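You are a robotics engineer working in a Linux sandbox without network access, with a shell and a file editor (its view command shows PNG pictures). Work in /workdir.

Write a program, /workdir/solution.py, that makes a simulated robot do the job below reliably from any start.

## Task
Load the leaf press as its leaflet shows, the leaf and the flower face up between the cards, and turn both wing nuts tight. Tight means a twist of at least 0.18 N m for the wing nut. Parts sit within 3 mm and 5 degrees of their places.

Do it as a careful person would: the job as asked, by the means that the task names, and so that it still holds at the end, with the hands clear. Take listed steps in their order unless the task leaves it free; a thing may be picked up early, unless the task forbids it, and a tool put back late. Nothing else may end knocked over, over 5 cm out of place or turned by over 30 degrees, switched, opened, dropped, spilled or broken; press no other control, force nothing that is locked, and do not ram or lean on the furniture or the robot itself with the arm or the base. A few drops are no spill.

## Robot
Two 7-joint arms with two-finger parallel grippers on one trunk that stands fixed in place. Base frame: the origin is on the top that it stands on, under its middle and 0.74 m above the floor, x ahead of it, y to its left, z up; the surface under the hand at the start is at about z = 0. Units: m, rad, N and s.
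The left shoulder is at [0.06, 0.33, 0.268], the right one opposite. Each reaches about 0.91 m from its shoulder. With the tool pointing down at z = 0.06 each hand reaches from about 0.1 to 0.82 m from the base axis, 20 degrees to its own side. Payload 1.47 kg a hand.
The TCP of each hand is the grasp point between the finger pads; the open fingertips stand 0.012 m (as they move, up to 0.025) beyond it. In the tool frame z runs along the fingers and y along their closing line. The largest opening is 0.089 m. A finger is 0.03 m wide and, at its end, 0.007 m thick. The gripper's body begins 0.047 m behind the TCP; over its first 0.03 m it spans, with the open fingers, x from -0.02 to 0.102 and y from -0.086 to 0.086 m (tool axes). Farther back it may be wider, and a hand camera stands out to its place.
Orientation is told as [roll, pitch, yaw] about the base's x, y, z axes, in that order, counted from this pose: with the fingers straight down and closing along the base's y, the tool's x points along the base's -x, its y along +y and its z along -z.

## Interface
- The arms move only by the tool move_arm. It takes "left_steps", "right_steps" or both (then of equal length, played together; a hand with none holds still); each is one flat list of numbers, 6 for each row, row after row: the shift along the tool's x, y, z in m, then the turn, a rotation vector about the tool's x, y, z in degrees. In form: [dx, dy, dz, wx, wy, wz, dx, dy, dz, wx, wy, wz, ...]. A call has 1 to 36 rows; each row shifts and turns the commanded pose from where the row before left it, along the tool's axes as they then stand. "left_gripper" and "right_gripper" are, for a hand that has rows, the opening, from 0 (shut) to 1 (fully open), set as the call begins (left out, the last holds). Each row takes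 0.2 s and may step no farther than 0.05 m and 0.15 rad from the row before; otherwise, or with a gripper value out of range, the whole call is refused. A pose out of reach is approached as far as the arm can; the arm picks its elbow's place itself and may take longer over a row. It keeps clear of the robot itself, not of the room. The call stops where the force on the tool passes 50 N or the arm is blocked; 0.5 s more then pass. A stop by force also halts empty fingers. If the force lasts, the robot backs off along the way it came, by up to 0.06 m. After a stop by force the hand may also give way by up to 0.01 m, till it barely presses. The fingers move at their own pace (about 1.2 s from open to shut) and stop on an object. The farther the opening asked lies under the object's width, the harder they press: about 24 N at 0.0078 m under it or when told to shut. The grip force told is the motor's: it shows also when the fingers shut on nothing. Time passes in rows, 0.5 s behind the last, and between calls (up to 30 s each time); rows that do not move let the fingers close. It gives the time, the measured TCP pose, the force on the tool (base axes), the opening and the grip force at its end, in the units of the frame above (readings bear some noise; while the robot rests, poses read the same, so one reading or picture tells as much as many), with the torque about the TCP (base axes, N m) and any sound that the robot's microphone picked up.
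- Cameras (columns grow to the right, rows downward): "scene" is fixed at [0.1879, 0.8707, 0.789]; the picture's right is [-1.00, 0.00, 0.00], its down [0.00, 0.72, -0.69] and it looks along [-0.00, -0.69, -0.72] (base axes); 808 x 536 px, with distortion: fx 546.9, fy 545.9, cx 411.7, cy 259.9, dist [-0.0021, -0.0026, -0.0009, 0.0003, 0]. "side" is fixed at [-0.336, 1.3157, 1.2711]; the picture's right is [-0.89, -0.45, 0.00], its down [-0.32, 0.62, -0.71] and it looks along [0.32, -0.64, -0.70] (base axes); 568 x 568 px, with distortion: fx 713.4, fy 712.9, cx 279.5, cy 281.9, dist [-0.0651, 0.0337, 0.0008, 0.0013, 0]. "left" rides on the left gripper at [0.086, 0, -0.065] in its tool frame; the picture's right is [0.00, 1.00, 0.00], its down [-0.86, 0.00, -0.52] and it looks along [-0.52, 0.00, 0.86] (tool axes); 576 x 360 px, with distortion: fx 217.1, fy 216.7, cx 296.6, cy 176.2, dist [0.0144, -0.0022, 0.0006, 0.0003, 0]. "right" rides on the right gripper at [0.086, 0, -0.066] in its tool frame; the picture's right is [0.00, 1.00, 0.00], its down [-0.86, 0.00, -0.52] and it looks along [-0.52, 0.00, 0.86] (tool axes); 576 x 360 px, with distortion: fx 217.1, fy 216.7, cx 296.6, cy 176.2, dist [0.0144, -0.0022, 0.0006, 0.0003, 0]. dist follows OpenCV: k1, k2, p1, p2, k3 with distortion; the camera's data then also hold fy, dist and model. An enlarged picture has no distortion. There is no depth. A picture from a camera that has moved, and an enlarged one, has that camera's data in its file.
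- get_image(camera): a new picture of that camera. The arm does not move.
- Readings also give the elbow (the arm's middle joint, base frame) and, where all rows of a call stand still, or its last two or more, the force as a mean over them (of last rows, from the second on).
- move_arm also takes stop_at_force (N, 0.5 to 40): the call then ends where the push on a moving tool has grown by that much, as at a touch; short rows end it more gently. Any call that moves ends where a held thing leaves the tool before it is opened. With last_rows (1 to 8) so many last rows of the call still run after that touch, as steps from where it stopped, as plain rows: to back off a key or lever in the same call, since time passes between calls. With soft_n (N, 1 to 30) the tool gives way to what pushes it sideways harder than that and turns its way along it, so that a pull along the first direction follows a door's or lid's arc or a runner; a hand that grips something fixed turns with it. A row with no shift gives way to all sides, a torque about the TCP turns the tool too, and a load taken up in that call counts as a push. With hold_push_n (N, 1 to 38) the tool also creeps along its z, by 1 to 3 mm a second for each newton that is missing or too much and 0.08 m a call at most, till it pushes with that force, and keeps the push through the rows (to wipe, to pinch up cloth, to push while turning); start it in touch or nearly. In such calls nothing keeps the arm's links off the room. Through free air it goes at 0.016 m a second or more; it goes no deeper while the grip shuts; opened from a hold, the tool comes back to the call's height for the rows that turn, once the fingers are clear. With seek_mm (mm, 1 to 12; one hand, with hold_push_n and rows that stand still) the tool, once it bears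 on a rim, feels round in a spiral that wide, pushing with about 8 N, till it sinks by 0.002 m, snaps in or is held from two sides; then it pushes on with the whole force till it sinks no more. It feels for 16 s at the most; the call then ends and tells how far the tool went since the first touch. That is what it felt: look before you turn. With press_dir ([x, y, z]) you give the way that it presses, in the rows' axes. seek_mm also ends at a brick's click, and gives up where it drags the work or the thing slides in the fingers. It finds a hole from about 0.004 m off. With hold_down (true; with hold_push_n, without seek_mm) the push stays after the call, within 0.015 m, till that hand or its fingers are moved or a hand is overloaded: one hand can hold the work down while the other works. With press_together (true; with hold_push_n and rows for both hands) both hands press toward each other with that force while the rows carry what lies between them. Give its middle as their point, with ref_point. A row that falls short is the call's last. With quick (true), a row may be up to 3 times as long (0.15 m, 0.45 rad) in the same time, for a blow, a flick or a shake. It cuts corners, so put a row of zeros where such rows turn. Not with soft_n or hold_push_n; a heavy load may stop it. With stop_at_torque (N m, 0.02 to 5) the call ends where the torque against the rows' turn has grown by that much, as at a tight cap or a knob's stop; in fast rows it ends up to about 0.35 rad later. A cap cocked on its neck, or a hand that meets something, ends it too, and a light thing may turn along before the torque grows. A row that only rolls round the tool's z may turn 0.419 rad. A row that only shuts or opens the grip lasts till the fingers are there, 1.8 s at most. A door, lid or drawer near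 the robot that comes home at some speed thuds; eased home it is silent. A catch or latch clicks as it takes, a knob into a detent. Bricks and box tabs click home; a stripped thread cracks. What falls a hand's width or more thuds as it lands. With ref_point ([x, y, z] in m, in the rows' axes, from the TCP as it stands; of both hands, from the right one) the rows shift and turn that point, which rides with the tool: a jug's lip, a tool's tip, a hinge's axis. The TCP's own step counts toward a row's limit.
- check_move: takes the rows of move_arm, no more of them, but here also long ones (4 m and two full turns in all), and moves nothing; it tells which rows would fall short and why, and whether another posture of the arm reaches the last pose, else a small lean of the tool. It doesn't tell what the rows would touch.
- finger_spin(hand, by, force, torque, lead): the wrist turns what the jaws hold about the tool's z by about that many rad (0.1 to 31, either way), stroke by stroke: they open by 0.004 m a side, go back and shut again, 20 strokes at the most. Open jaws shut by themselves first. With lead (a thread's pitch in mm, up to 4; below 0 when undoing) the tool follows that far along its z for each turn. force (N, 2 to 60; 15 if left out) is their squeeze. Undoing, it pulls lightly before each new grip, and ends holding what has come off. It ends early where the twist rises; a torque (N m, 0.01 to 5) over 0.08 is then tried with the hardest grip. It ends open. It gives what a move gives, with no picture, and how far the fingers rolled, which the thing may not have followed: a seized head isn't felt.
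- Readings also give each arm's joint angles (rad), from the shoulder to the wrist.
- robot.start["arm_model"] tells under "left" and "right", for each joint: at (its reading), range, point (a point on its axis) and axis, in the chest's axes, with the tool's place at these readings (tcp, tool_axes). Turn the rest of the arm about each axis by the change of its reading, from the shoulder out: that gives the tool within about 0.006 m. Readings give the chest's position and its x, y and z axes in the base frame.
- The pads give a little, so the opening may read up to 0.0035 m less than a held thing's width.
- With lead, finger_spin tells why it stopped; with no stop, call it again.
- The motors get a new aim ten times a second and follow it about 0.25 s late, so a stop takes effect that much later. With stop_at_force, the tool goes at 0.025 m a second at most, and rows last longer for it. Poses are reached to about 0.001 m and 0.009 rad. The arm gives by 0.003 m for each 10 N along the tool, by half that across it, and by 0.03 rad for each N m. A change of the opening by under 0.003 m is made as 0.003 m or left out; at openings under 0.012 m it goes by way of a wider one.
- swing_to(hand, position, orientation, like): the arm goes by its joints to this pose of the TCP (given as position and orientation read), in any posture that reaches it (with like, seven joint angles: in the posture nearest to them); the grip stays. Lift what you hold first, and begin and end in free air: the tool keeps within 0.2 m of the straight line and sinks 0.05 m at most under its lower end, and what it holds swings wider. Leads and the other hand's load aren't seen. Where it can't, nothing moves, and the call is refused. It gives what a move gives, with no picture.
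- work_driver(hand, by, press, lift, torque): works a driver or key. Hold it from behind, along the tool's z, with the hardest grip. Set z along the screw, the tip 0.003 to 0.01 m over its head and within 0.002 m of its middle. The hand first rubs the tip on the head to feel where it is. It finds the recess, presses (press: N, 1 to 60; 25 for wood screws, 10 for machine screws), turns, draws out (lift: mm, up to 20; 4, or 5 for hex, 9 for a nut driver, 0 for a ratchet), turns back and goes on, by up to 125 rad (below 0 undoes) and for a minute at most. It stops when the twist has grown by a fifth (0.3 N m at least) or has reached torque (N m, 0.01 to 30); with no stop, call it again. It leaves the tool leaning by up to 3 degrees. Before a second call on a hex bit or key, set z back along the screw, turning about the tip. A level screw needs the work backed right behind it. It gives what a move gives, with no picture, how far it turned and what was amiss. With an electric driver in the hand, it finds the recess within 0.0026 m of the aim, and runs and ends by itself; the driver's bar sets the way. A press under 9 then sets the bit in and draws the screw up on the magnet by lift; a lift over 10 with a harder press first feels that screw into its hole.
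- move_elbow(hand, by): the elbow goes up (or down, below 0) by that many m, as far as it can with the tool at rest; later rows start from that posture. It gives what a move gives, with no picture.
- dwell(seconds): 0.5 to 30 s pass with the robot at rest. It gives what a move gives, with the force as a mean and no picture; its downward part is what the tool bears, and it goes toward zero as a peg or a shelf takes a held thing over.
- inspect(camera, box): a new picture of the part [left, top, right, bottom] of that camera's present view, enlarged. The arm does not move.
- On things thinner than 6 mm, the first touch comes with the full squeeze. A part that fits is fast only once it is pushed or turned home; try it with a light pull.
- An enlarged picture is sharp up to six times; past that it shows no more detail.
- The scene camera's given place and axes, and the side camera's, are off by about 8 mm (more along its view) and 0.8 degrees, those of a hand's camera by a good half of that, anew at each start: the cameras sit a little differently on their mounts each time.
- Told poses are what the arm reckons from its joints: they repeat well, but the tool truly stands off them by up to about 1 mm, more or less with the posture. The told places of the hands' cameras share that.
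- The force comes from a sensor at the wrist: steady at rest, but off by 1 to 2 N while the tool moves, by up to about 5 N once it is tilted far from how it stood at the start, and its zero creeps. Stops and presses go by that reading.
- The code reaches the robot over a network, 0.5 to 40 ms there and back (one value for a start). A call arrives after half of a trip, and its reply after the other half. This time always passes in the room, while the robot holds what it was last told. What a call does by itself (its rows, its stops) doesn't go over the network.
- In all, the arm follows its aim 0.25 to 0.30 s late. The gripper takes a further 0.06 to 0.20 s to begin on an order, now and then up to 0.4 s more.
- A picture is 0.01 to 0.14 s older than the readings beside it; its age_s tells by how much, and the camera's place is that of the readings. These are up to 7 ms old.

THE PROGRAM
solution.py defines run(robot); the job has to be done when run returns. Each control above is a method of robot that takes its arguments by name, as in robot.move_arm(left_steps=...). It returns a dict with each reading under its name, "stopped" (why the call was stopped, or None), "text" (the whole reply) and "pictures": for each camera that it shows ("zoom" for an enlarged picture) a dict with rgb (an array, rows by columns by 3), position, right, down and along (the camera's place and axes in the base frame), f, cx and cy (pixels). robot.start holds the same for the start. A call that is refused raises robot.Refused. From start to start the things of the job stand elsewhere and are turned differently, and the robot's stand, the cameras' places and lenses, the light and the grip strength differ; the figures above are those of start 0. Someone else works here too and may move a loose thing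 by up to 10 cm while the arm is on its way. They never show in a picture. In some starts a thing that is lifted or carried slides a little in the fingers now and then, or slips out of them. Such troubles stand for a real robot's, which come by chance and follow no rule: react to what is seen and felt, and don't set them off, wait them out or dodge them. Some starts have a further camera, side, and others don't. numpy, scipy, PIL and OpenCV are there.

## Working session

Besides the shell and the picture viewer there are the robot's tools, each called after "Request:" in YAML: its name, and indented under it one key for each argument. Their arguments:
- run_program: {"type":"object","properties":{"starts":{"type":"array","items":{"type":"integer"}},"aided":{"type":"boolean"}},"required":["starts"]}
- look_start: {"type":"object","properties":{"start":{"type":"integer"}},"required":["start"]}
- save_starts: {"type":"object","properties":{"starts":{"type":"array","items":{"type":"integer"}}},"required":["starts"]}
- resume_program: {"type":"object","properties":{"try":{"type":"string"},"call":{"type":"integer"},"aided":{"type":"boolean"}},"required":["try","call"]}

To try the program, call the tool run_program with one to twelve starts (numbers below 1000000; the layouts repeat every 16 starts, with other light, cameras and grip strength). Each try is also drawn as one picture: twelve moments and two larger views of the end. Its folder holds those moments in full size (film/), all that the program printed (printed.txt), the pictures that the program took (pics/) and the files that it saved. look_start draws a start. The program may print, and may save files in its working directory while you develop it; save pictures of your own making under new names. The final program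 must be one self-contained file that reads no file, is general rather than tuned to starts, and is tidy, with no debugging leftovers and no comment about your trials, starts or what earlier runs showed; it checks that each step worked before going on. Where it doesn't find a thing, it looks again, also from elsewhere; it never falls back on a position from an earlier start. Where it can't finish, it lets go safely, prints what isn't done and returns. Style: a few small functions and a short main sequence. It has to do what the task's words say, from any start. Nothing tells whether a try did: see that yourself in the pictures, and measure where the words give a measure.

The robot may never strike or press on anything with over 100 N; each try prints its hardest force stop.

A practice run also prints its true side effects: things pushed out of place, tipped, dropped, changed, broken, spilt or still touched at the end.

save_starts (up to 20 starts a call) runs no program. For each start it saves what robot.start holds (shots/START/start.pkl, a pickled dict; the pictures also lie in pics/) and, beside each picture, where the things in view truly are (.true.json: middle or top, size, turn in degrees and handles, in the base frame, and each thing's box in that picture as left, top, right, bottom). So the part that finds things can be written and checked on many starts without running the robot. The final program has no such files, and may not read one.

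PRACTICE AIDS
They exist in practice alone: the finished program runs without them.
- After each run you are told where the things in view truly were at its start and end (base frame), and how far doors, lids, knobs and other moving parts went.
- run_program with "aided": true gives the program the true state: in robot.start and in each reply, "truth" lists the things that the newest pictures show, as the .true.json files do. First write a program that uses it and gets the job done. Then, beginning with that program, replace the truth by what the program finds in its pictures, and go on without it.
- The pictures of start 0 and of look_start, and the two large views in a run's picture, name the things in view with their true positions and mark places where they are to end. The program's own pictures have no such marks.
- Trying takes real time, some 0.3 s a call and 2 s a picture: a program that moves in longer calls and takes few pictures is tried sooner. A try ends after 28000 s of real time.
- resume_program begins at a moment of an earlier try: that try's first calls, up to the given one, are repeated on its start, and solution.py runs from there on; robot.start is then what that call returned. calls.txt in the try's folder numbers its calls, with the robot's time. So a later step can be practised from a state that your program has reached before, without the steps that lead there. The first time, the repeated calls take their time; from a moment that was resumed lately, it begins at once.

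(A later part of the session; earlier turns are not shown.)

View /workdir/dev/m0.png

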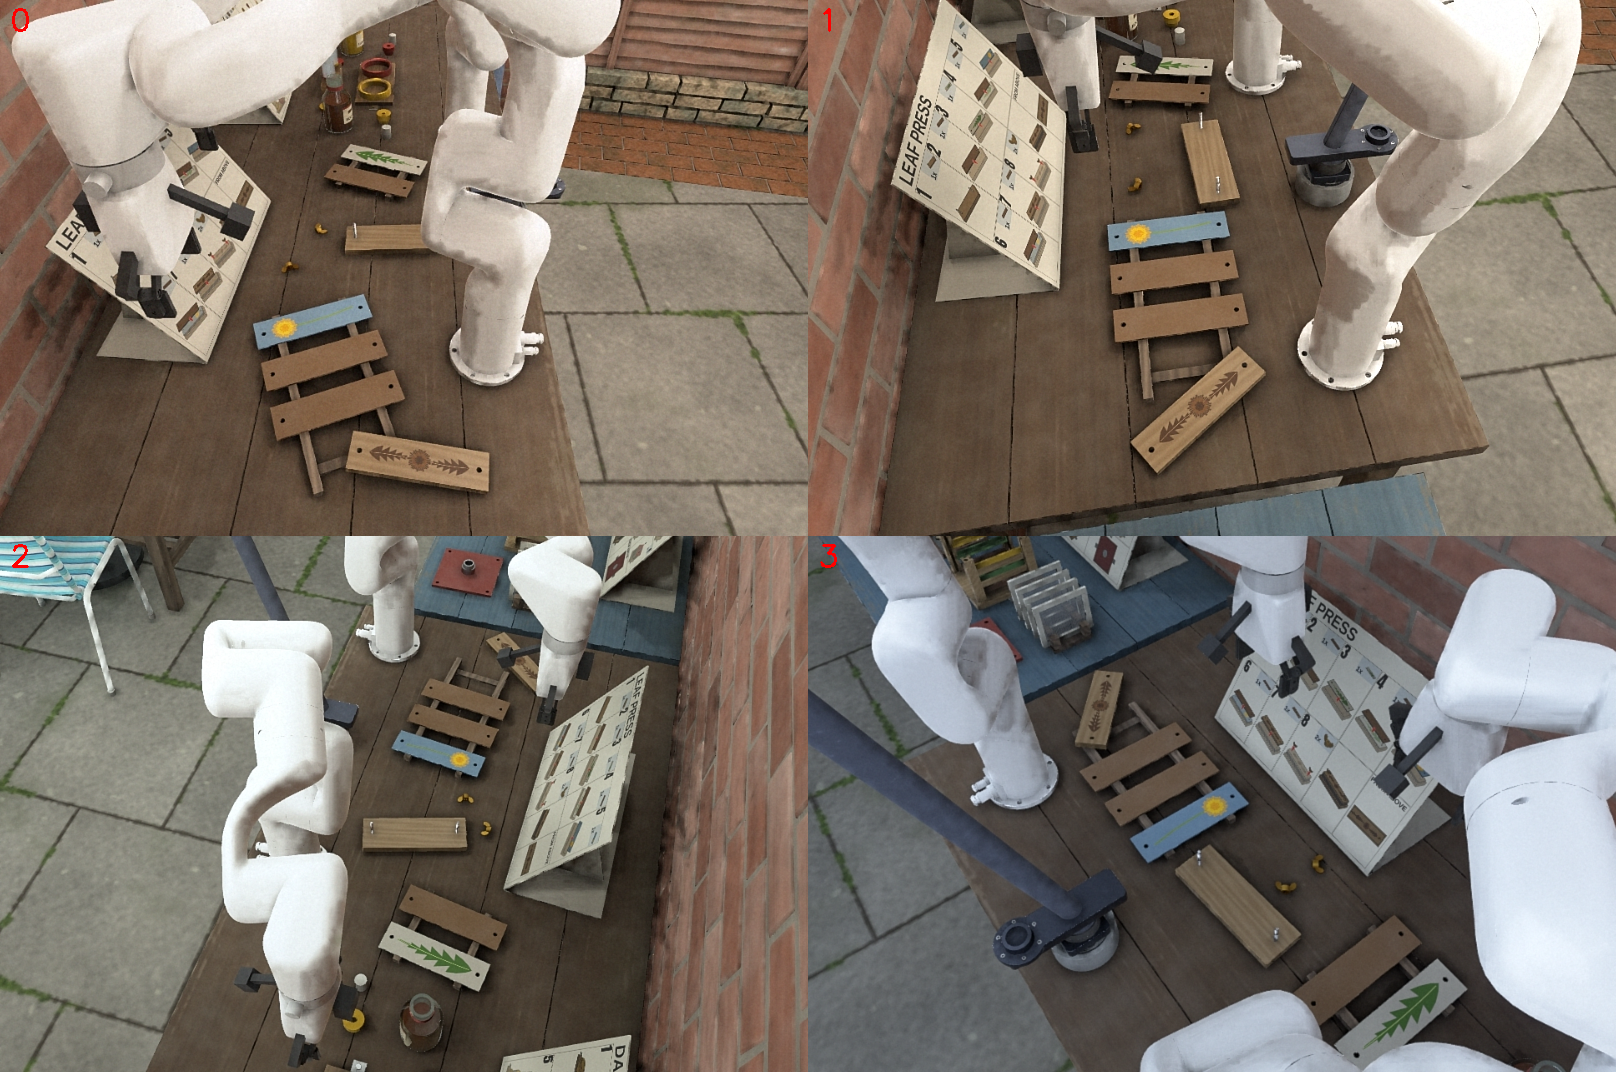

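View /workdir/dev/m1.png

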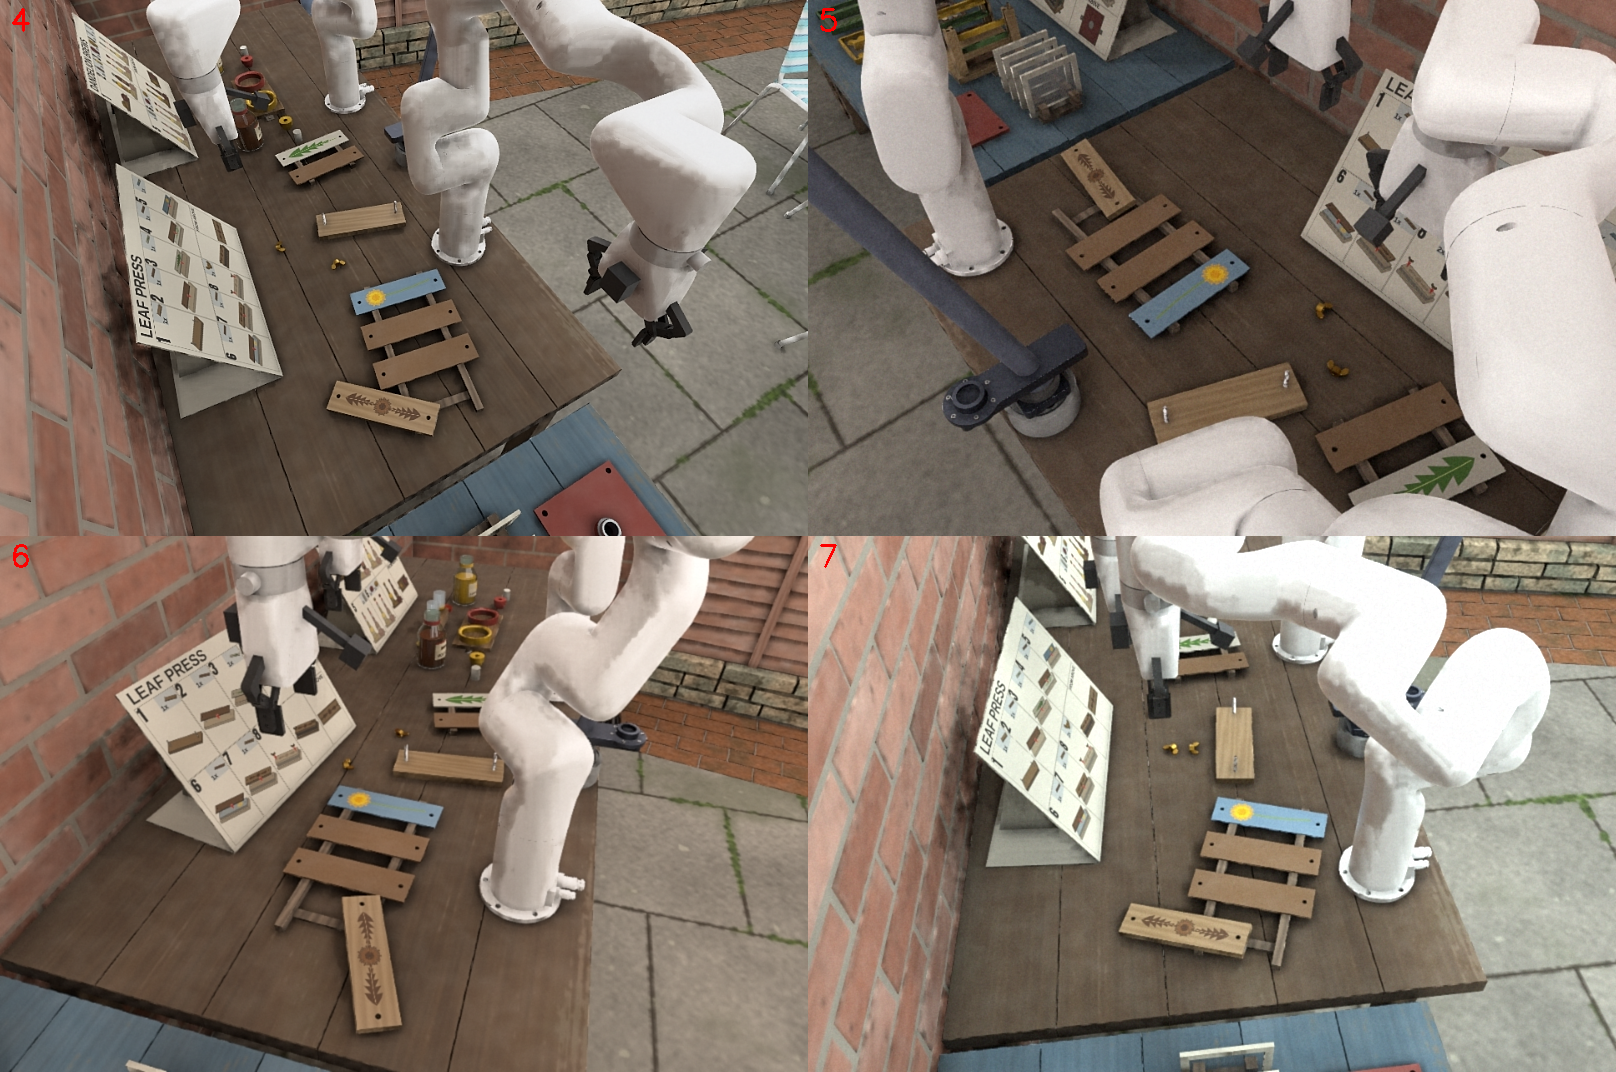

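View /workdir/dev/m2.png

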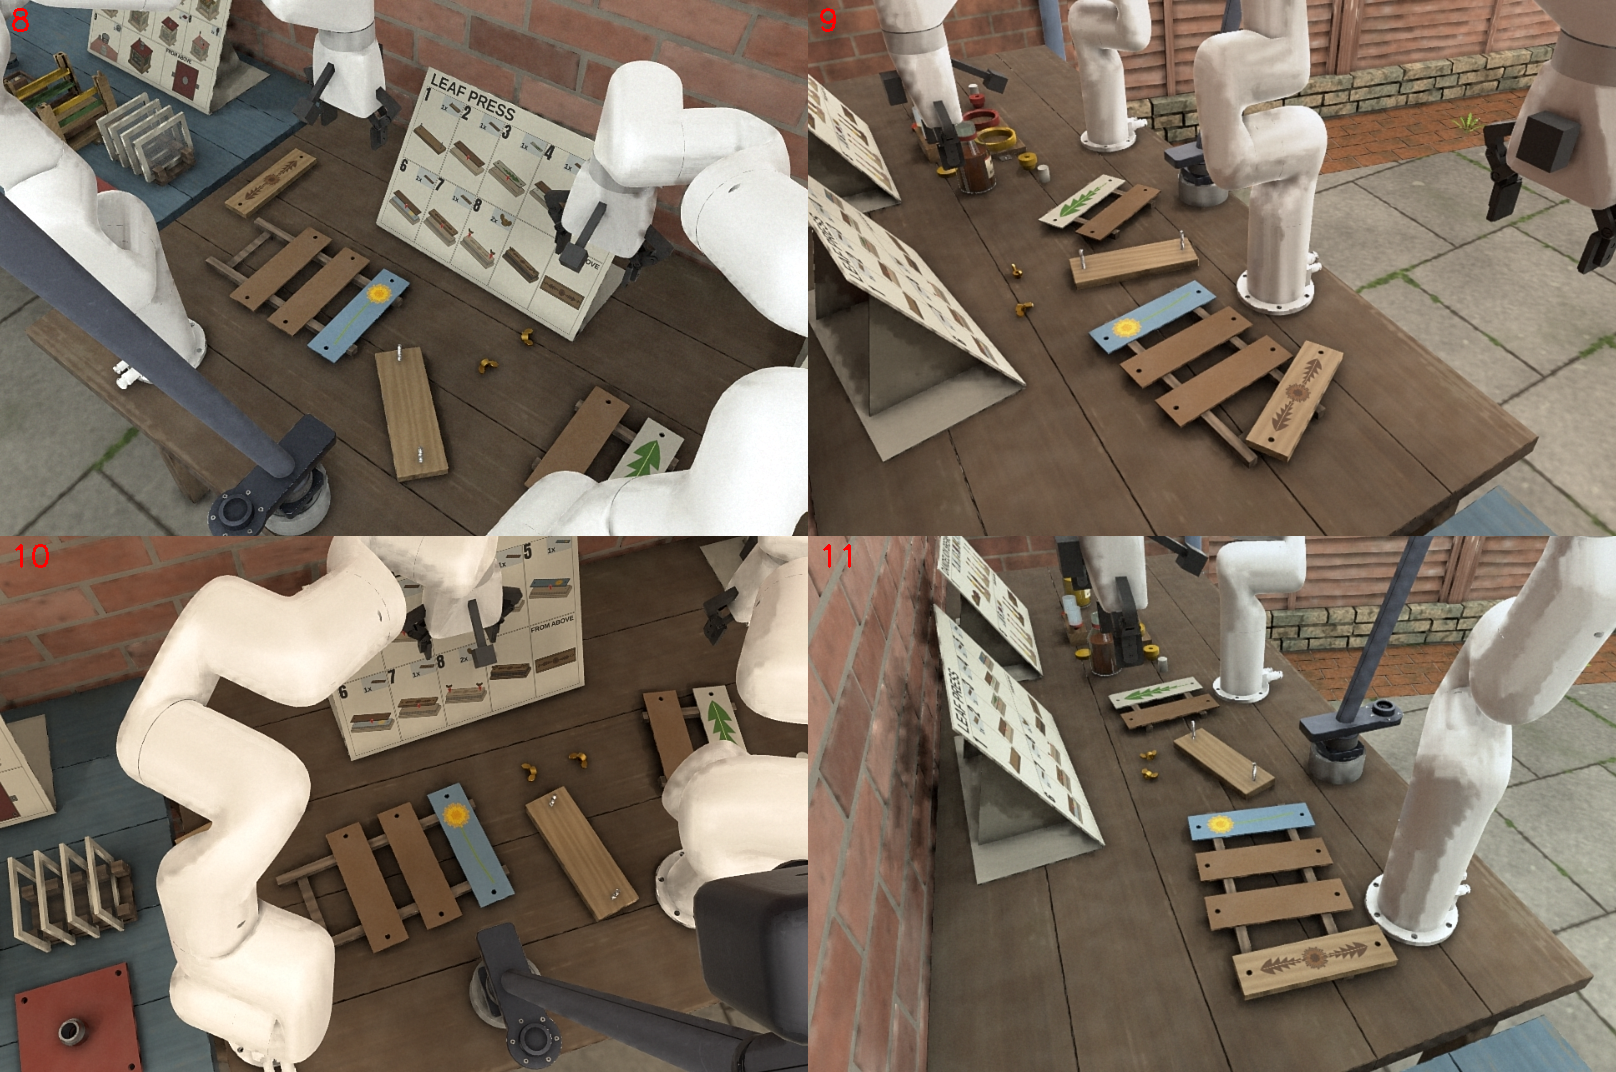

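View /workdir/dev/m3.png

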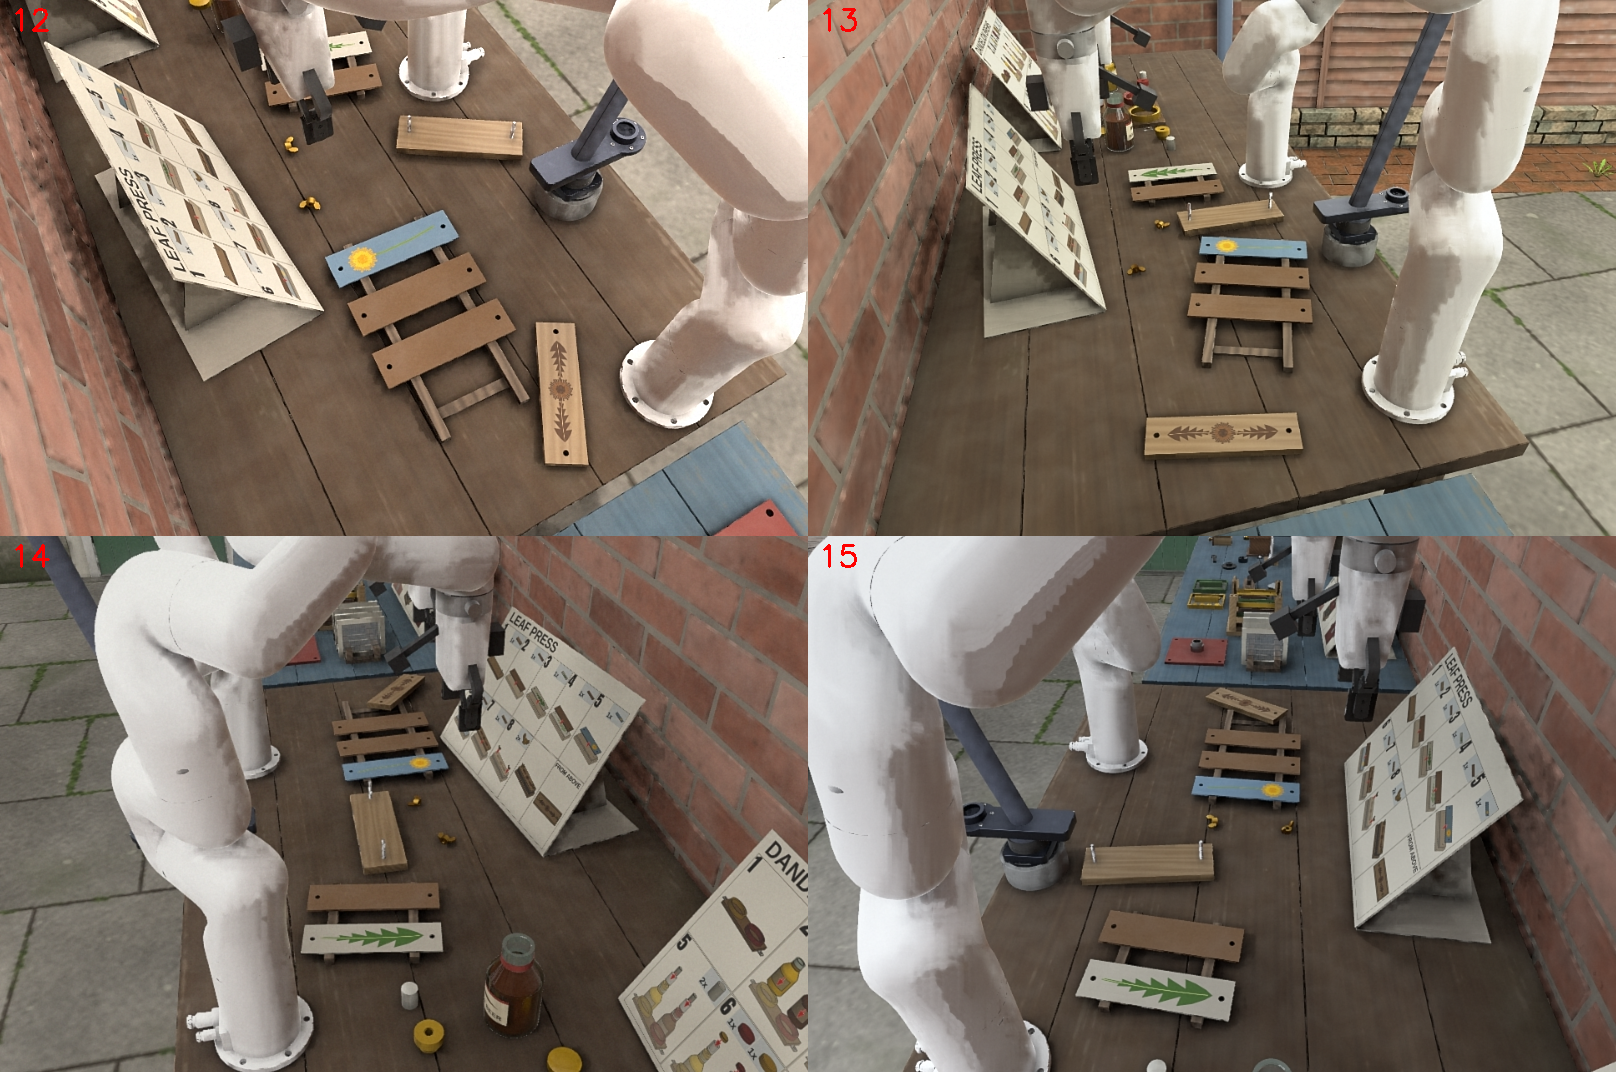

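```bash
cd /workdir; cat > solution.py <<'EOF'
import numpy as np, cv2
from scipy.spatial.transform import Rotation as Rot
R0=np.diag([-1.,1,-1])
def pose(r,h):
    return np.array(r[h+'_position']), Rot.from_euler('xyz',r[h+'_orientation']).as_matrix()@R0
def go(robot,r,h,p,R,**kw):
    p0,Ra=pose(r,h)
    rv=Rot.from_matrix(Ra.T@R).as_rotvec()
    n=int(max(1,np.ceil(np.linalg.norm(p-p0)/0.045),np.ceil(np.linalg.norm(rv)/0.14)))
    rows=[];Rc=Ra
    for i in range(n):
        rows+=list(Rc.T@(p-p0)/n)+list(np.degrees(rv/n)); Rc=Rc@Rot.from_rotvec(rv/n).as_matrix()
    return robot.move_arm(**{h+'_steps':[float(x) for x in rows]},**kw)
def Re(r,p,y): return Rot.from_euler('xyz',[r,p,y],degrees=True).as_matrix()@R0
def run(robot):
    r=robot.start
    print([m for m in dir(robot) if not m.startswith('_')])
    r=go(robot,r,'right',np.array([0.35,-0.4,0.3]),R0)
    print(r['text'], list(r['pictures']), list(r))
    r=go(robot,r,'left',np.array([0.36,0.03,0.3]),Re(0,-25,0))
    print(r['text'])
    g=robot.get_image(camera='left'); print(g['text'], list(g))
    for box in ([150,20,450,210],[160,40,300,130],[290,40,430,130],[160,120,300,210],[290,120,430,210]):
        g=robot.inspect(camera='left',box=box); print(g['text'],{a:(b if a!='rgb' else b.shape) for a,b in g['pictures']['zoom'].items()})
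    g=robot.inspect(camera='scene',box=[370,60,630,340])
EOF
```

```text
(no output)
```

Request:
run_program:
  starts: [8]
  aided: true

```text
start 8: the program ran to its end; ended at 4 s after 9 calls; force stops 0; side effects: none; picture: runs/003_start8/film.png
truly, at the start (base frame, m): press base middle [0.202, -0.046, 0.027], turned 47.0 degrees; corrugated card middle [0.294, 0.209, 0.016], turned 1.0 degrees; leaf blotter middle [0.296, -0.36, 0.016], turned -2.0 degrees; corrugated card middle [0.292, 0.295, 0.016], turned 1.0 degrees; flower blotter middle [0.295, 0.123, 0.016], turned 1.0 degrees; corrugated card middle [0.299, -0.274, 0.016], turned -2.0 degrees; top board middle [0.448, 0.473, 0.006], turned -179.0 degrees; wing nut middle [0.337, -0.096, 0.007], turned -25.0 degrees; wing nut middle [0.423, -0.118, 0.007], turned 31.0 degrees; short slatted rest middle [0.297, -0.317, 0.007], turned -92.0 degrees; long slatted rest middle [0.293, 0.252, 0.007], turned -89.0 degrees; leaf press leaflet middle [0.567, 0.026, 0.133], turned -93.0 degrees; root brew flagon middle [0.377, -0.475, 0.068], turned -90.0 degrees; airlock bell middle [0.252, -0.425, 0.016], turned -90.0 degrees; yellow bung middle [0.262, -0.495, 0.014], turned -90.0 degrees; yellow airlock cap middle [0.417, -0.56, 0.006], turned -90.0 degrees
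truly, at the end (base frame, m): press base middle [0.202, -0.046, 0.027], turned 47.0 degrees; corrugated card middle [0.294, 0.209, 0.016], turned 1.0 degrees; leaf blotter middle [0.296, -0.36, 0.016], turned -2.0 degrees; corrugated card middle [0.292, 0.295, 0.016], turned 1.0 degrees; flower blotter middle [0.295, 0.123, 0.016], turned 1.0 degrees; corrugated card middle [0.299, -0.274, 0.016], turned -2.0 degrees; top board middle [0.448, 0.473, 0.006], turned -179.0 degrees; wing nut middle [0.337, -0.096, 0.007], turned -25.0 degrees; wing nut middle [0.423, -0.118, 0.007], turned 31.0 degrees; root brew flagon middle [0.377, -0.475, 0.068], turned -90.0 degrees; leaf press leaflet middle [0.567, 0.026, 0.133], turned -93.0 degrees; airlock bell middle [0.252, -0.425, 0.016], turned -90.0 degrees; short slatted rest middle [0.297, -0.317, 0.007], turned -92.0 degrees; yellow bung middle [0.262, -0.495, 0.014], turned -90.0 degrees; yellow airlock cap middle [0.417, -0.56, 0.006], turned -90.0 degrees; red airlock middle [0.417, -0.652, 0.051], turned -90.0 degrees
_elbow', "right joints allow a turn about the tool's z of", 'chest position', 'chest axes', 'truth', 'pictures']
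t: 4.1
left_position: [0.36, 0.0311, 0.2996]
left_orientation: [-0.004, -0.436, 0.004]
left_contact_force: [1.6, 0.2, 0.4]
left_moment: [-0.04, 0.23, 0.01]
left_grip_width: 0.0888
left_gripper_force: 0.0
left_joint angles: [0.731, -0.403, 0.182, 2.334, -0.332, 0.953, -2.072]
left_elbow: [0.004, 0.368, 0.558]
right_position: [0.3502, -0.3998, 0.2992]
right_orientation: [0.0, 0.0, -0.002]
right_contact_force: [0.2, -0.1, -0.1]
right_moment: [0.02, 0.02, 0.0]
right_grip_width: 0.0888
right_gripper_force: 0.0
right_joint angles: [0.972, -1.019, -0.752, 2.335, -0.625, 1.658, -2.684]
right_elbow: [-0.0399, -0.5398, 0.4541]
left joints allow a turn about the tool's z of: [1.047, -5.934]
chest position: [-0.0, -0.0001, 0.2681]
chest axes: [[1.0, 0.0, 0.0], [0.0, 1.0, 0.0], [0.0, 0.0, 1.0]]
taken ['stopped', 'text', 'taken', 'truth', 'pictures']
1.89 times; it has an f, cx and cy of its own {'position': array([0.2535, 0.0305, 0.3226]), 'right': array([-0.0014,  1.    , -0.0029]), 'down': array([0.5569, 0.0032, 0.8306]), 'along': array([ 8.306e-01, -5.000e-04, -5.569e-01]), 'f': 410.7, 'cx': 281.8, 'cy': 294.3, 'age_s': 0.035, 'rgb': (358, 576, 3)}
3.99 times; it has an f, cx and cy of its own {'position': array([0.2535, 0.0305, 0.3226]), 'right': array([-0.0015,  1.    , -0.0029]), 'down': array([0.5568, 0.0032, 0.8307]), 'along': array([ 8.307e-01, -5.000e-04, -5.568e-01]), 'f': 867.0, 'cx': 552.5, 'cy': 542.4, 'age_s': 0.021, 'rgb': (358, 576, 3)}
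3.99 times; it has an f, cx and cy of its own {'position': array([0.2536, 0.0305, 0.3226]), 'right': array([-0.0015,  1.    , -0.0029]), 'down': array([0.5568, 0.0033, 0.8307]), 'along': array([ 8.307e-01, -4.000e-04, -5.568e-01]), 'f': 867.0, 'cx': 36.4, 'cy': 542.4, 'age_s': 0.051, 'rgb': (358, 576, 3)}
3.98 times; it has an f, cx and cy of its own {'position': array([0.2536, 0.0305, 0.3226]), 'right': array([-0.0015,  1.    , -0.003 ]), 'down': array([0.5568, 0.0033, 0.8307]), 'along': array([ 8.307e-01, -4.000e-04, -5.568e-01]), 'f': 863.9, 'cx': 551.5, 'cy': 223.7, 'age_s': 0.038, 'rgb': (358, 576, 3)}
3.98 times; it has an f, cx and cy of its own {'position': array([0.2536, 0.0305, 0.3226]), 'right': array([-0.0016,  1.    , -0.003 ]), 'down': array([0.5568, 0.0033, 0.8307]), 'along': array([ 8.307e-01, -4.000e-04, -5.568e-01]), 'f': 863.9, 'cx': 37.2, 'cy': 223.7, 'age_s': 0.025, 'rgb': (358, 576, 3)}
```

```bash
cd /workdir; ls -R runs/003_start8; head -c 2500 runs/003_start8/printed.txt; cat runs/003_start8/calls.txt
```

```text
runs/003_start8:
calls.txt
film
film.png
pics
printed.txt
solution.py

runs/003_start8/film:
00_0s.png
01_0s.png
02_0s.png
03_0s.png
04_0s.png
05_0s.png
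06_4s.png
07_4s.png
08_4s.png
09_4s.png
10_4s.png
11_4s.png

runs/003_start8/pics:
000_left.json
000_left.png
000_right.json
000_right.png
000_scene.json
000_scene.png
000_side.json
000_side.png
003_left.json
003_left.png
004_zoom.json
004_zoom.png
005_zoom.json
005_zoom.png
006_zoom.json
006_zoom.png
007_zoom.json
007_zoom.png
008_zoom.json
008_zoom.png
009_zoom.json
009_zoom.png
['Refused', 'start']
t: 1.8
left_position: [0.4105, 0.2141, 0.2816]
left_orientation: [0.0, 0.0, 0.0]
left_contact_force: [-0.2, 0.1, 0.2]
left_moment: [-0.01, -0.02, 0.01]
left_grip_width: 0.0888
left_gripper_force: 0.1
left_joint angles: [0.656, -0.387, -0.288, 2.251, -0.113, 1.264, -2.719]
left_elbow: [0.0182, 0.3809, 0.5581]
right_position: [0.3499, -0.4003, 0.2995]
right_orientation: [0.001, -0.001, -0.002]
right_contact_force: [0.1, -0.1, -0.2]
right_moment: [0.01, 0.01, 0.0]
right_grip_width: 0.0888
right_gripper_force: 0.0
right_joint angles: [0.969, -1.025, -0.752, 2.337, -0.625, 1.656, -2.686]
right_elbow: [-0.0408, -0.5399, 0.453]
right joints allow a turn about the tool's z of: [6.283, -1.222]
chest position: [-0.0, -0.0001, 0.2681]
chest axes: [[1.0, -0.0001, 0.0], [0.0001, 1.0, 0.0], [0.0, 0.0, 1.0]] [] ['stopped', 'text', 't', 'left_position', 'left_orientation', 'left_contact_force', 'left_moment', 'left_grip_width', 'left_gripper_force', 'left_joint angles', 'left_elbow', 'right_position', 'right_orientation', 'right_contact_force', 'right_moment', 'right_grip_width', 'right_gripper_force', 'right_joint angles', 'right_elbow', "right joints allow a turn about the tool's z of", 'chest position', 'chest axes', 'truth', 'pictures']
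t: 4.1
left_position: [0.36, 0.0311, 0.2996]
left_orientation: [-0.004, -0.436, 0.004]
left_contact_force: [1.6, 0.2, 0.4]
left_moment: [-0.04, 0.23, 0.01]
left_grip_width: 0.0888
left_gripper_force: 0.0
left_joint angles: [0.731, -0.403, 0.182, 2.334, -0.332, 0.953, -2.072]
left_elbow: [0.004, 0.368, 0.558]
right_position: [0.3502, -0.3998, 0.2992]
right_orientation: [0.0, 0.0, -0.002]
right_contact_force: [0.2, -0.1, -0.1]
right_moment: [0.02, 0.02, 0.0]
right_grip_width: 0.0888
right_gripper_force: 0.0
right_joint angles: [0.972, -1.019, -0.752, 2.335, -0.625, 1.658, -2.684]
right_elbow: [-0.0399, -0.5398, 0.4541]
left joints allow a turn about the tool's z of: [1.047, -5.934]
chest position: [-0.0, -0.0001, 0.2681]
chest axes: [[1.0, 0.0, 0.0], [0.0, 1.0, 0.0], [0.0, 0.0, 1.0]]
taken ['stopped', 'text', 'taken', 'truth', 'pictures']
1.89 times; it has an f, cx and cy of its own {'position': array([0.2535, 0.0305, 0.3226]), 'right': array([-0.0014,  1.    , -0.0029]), 'down': array([0.5569, 0.0032, 0.8306]), 'along': array([ 8.306e-01, -5.000e-04, -5.569e-01]), 'f': 410.7, 'cx': 281.8, 'cy': 294.3, 'age_s': 0.035, 'rgb': (358, 576, 3)}
3.99 times; it has an f, cx and cy of its own {'position': array([0.2535, 0.01 1.8 s move_arm
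2 4.1 s move_arm
3 4.1 s get_image
4 4.1 s inspect
5 4.2 s inspect
6 4.2 s inspect
7 4.2 s inspect
8 4.2 s inspect
9 4.2 s inspect
```

```bash
cd /workdir; python3 -c "
import cv2,numpy as np
P='runs/003_start8/pics/'
a=[cv2.imread(P+f'00{i}_zoom.png')[::-1,::-1] for i in (8,7,6,5)]
im=np.vstack([np.hstack(a[:2]),np.hstack(a[2:])]); cv2.imwrite('dev/a.png',cv2.resize(im,None,fx=1.4,fy=1.4,interpolation=cv2.INTER_CUBIC))
"
```

```text
(no output)
```

View /workdir/dev/a.png

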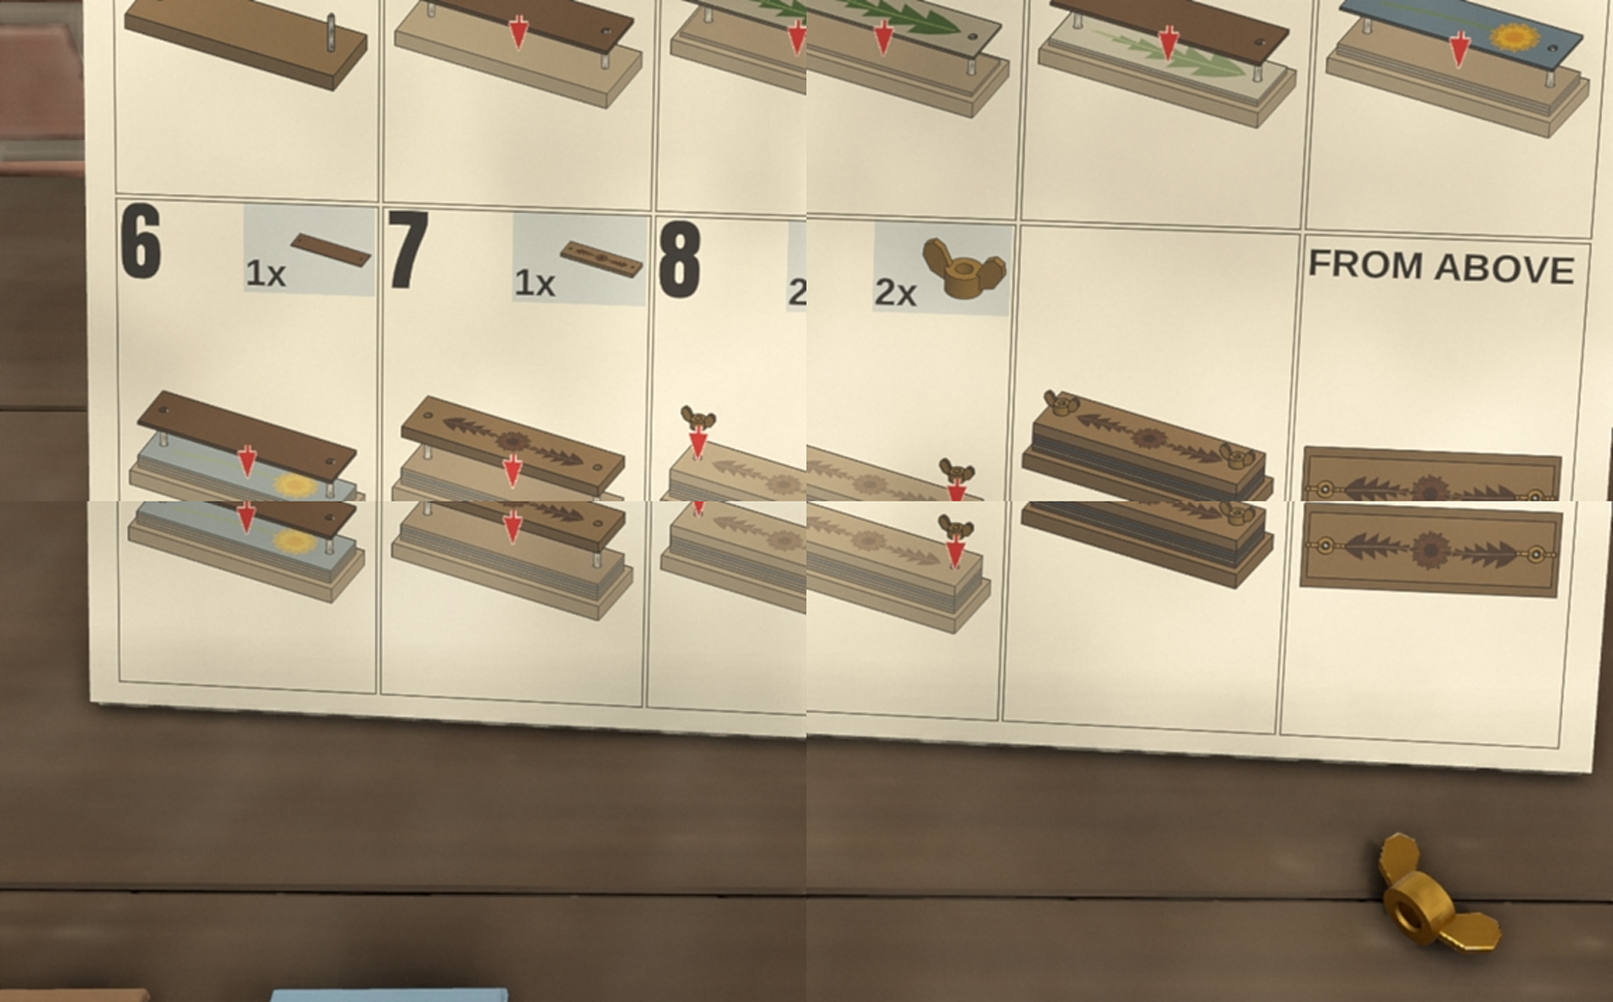

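View /workdir/runs/003_start8/pics/009_zoom.png

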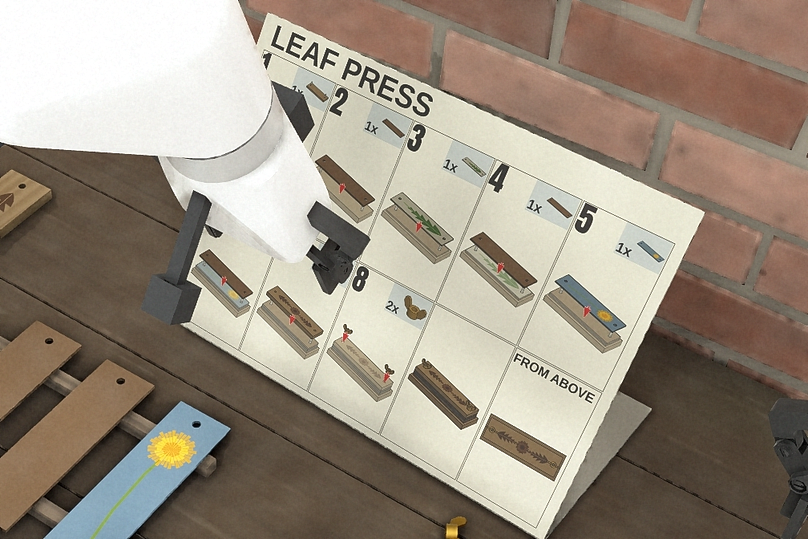

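View /workdir/runs/003_start8/film.png

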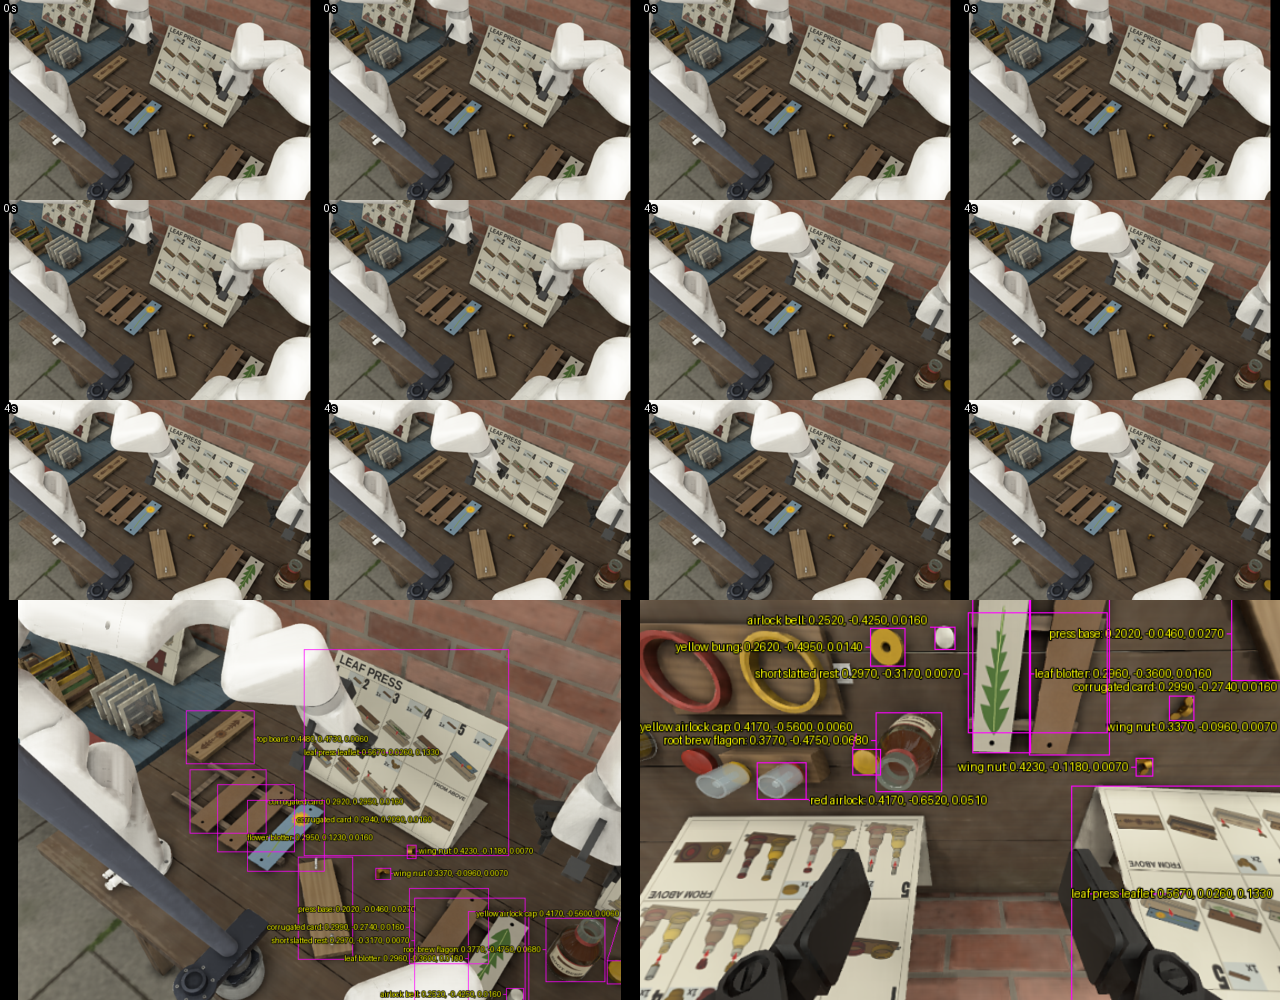

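```bash
cd /workdir; cat > dev/lib0.py <<'EOF'
import numpy as np, cv2, pickle, time, os
from scipy.spatial.transform import Rotation as Rot
np.set_printoptions(precision=4,suppress=True,linewidth=160)
R0=np.diag([-1.,1,-1])
def Re(r,p,y): return Rot.from_euler('xyz',[r,p,y],degrees=True).as_matrix()@R0
class B:
    def __init__(s,robot):
        s.robot=robot; s.r=robot.start; s.cmd={}
        s.truth=robot.start.get('truth')
    def pose(s,h):
        return np.array(s.r[h+'_position']), Rot.from_euler('xyz',s.r[h+'_orientation']).as_matrix()@R0
    def rows(s,h,p,R,step=0.045,ang=0.14,n=None):
        p0,Ra=s.pose(h); p=np.array(p,float)
        rv=Rot.from_matrix(Ra.T@R).as_rotvec()
        n=n or int(max(1,np.ceil(np.linalg.norm(p-p0)/step),np.ceil(np.linalg.norm(rv)/ang)))
        rows=[];Rc=Ra
        for i in range(n):
            rows+=list(Rc.T@(p-p0)/n)+list(np.degrees(rv/n)); Rc=Rc@Rot.from_rotvec(rv/n).as_matrix()
        return [float(x) for x in rows]
    def go(s,h,p,R=None,grip=None,step=0.045,ang=0.14,n=None,**kw):
        if R is None: R=s.pose(h)[1]
        if grip is not None: kw[h+'_gripper']=float(grip)
        s.r=s.robot.move_arm(**{h+'_steps':s.rows(h,p,R,step,ang,n)},**kw)
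        s.say(h,'go %s'%np.round(p,4)); return s.r
    def raw(s,h,rows,grip=None,**kw):
        if grip is not None: kw[h+'_gripper']=float(grip)
        s.r=s.robot.move_arm(**{h+'_steps':[float(x) for x in rows]},**kw); s.say(h,'raw'); return s.r
    def grip(s,h,w): return s.raw(h,[0]*6,grip=w/0.089)
    def say(s,h,t=''):
        r=s.r; print(t,'t',r['t'],'p',r[h+'_position'],'o',r[h+'_orientation'],'F',r[h+'_contact_force'],'M',r[h+'_moment'],'w',r[h+'_grip_width'],r[h+'_gripper_force'],'STOP:' ,r['stopped'], extra(r))
    def pic(s,c):
        g=s.robot.get_image(camera=c); s.truth=g.get('truth'); return g['pictures'][c]
    def zoom(s,c,box):
        return s.robot.inspect(camera=c,box=[int(b) for b in box])['pictures']['zoom']
    def zoom_at(s,c,pic,P,k=6):
        u,v=proj(pic,P); H,W=pic['rgb'].shape[:2]; w,hh=W/k/2,H/k/2
        u=np.clip(u,w,W-w); v=np.clip(v,hh,H-hh)
        return s.zoom(c,[u-w,v-hh,u+w,v+hh])
    def things(s,name):
        t=s.truth; t=t['things'] if isinstance(t,dict) else t
        return [x for x in t if x['name']==name]
def extra(r):
    return [l for l in r['text'].split('\n') if not l.startswith(('t:','left_','right_','chest')) and 'joints allow' not in l]
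def proj(pic,P):
    d=np.array(P)-pic['position']; z=d@pic['along']
    return pic['cx']+pic['f']*(d@pic['right'])/z, pic['cy']+pic['f']*(d@pic['down'])/z
EOF
cat dev/lib0.py > solution.py; cat >> solution.py <<'EOF'
def run(robot):
    print(os.getcwd(), os.path.exists('/workdir/dev/lib0.py'))
    b=B(robot)
    print(type(b.truth))
    b.go('right',[0.35,-0.4,0.3],R0)
    h='left'
    # base
    R=Re(0,0,47)
    c=np.array([0.202,-0.046,0.0])
    b.go(h,c+[0,0,0.2],R)
    b.go(h,c+[0,0,0.09],R)
    p=b.pic(h)
    ax=np.array([np.cos(np.radians(47)),np.sin(np.radians(47)),0])
    b.zoom_at(h,p,c+ax*0.085+[0,0,0.035],4); b.zoom_at(h,p,c-ax*0.085+[0,0,0.035],4)
    b.go(h,c+[0,0,0.15],R)
    # nut
    b.go(h,[0.423,-0.118,0.15],R0)
    b.go(h,[0.423,-0.118,0.05],R0)
    p=b.pic(h)
    b.zoom_at(h,p,[0.337,-0.096,0.007],4); b.zoom_at(h,p,[0.423,-0.118,0.007],6)
    b.go(h,[0.38,-0.118,0.15],R0)
    # card
    R=Re(0,0,1)
    c=np.array([0.294,0.209,0.0])
    b.go(h,c+[0,0,0.15],R)
    p=b.pic(h)
    b.go(h,c+[0,0,0.05],R,grip=0.072/0.089)
    p=b.pic(h)
    b.go(h,c+[0,0,0.021],R,stop_at_force=5)
    p=b.pic(h)
    for w in (0.06,0.056,0.053): b.grip(h,w)
    b.go(h,c+[0,0,0.1],R)
    p=b.pic(h)
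    b.zoom(h,[250,0,346,60]);b.zoom(h,[250,300,346,360])
    s=b.pic('scene'); b.zoom_at('scene',s,c+[0,0,0.1],3)
    print(b.things('corrugated card'))
    b.go(h,c+[0,0,0.022],R,stop_at_force=5)
    b.grip(h,0.072)
    b.go(h,c+[0,0,0.15],R)
EOF
```

```text
(no output)
```

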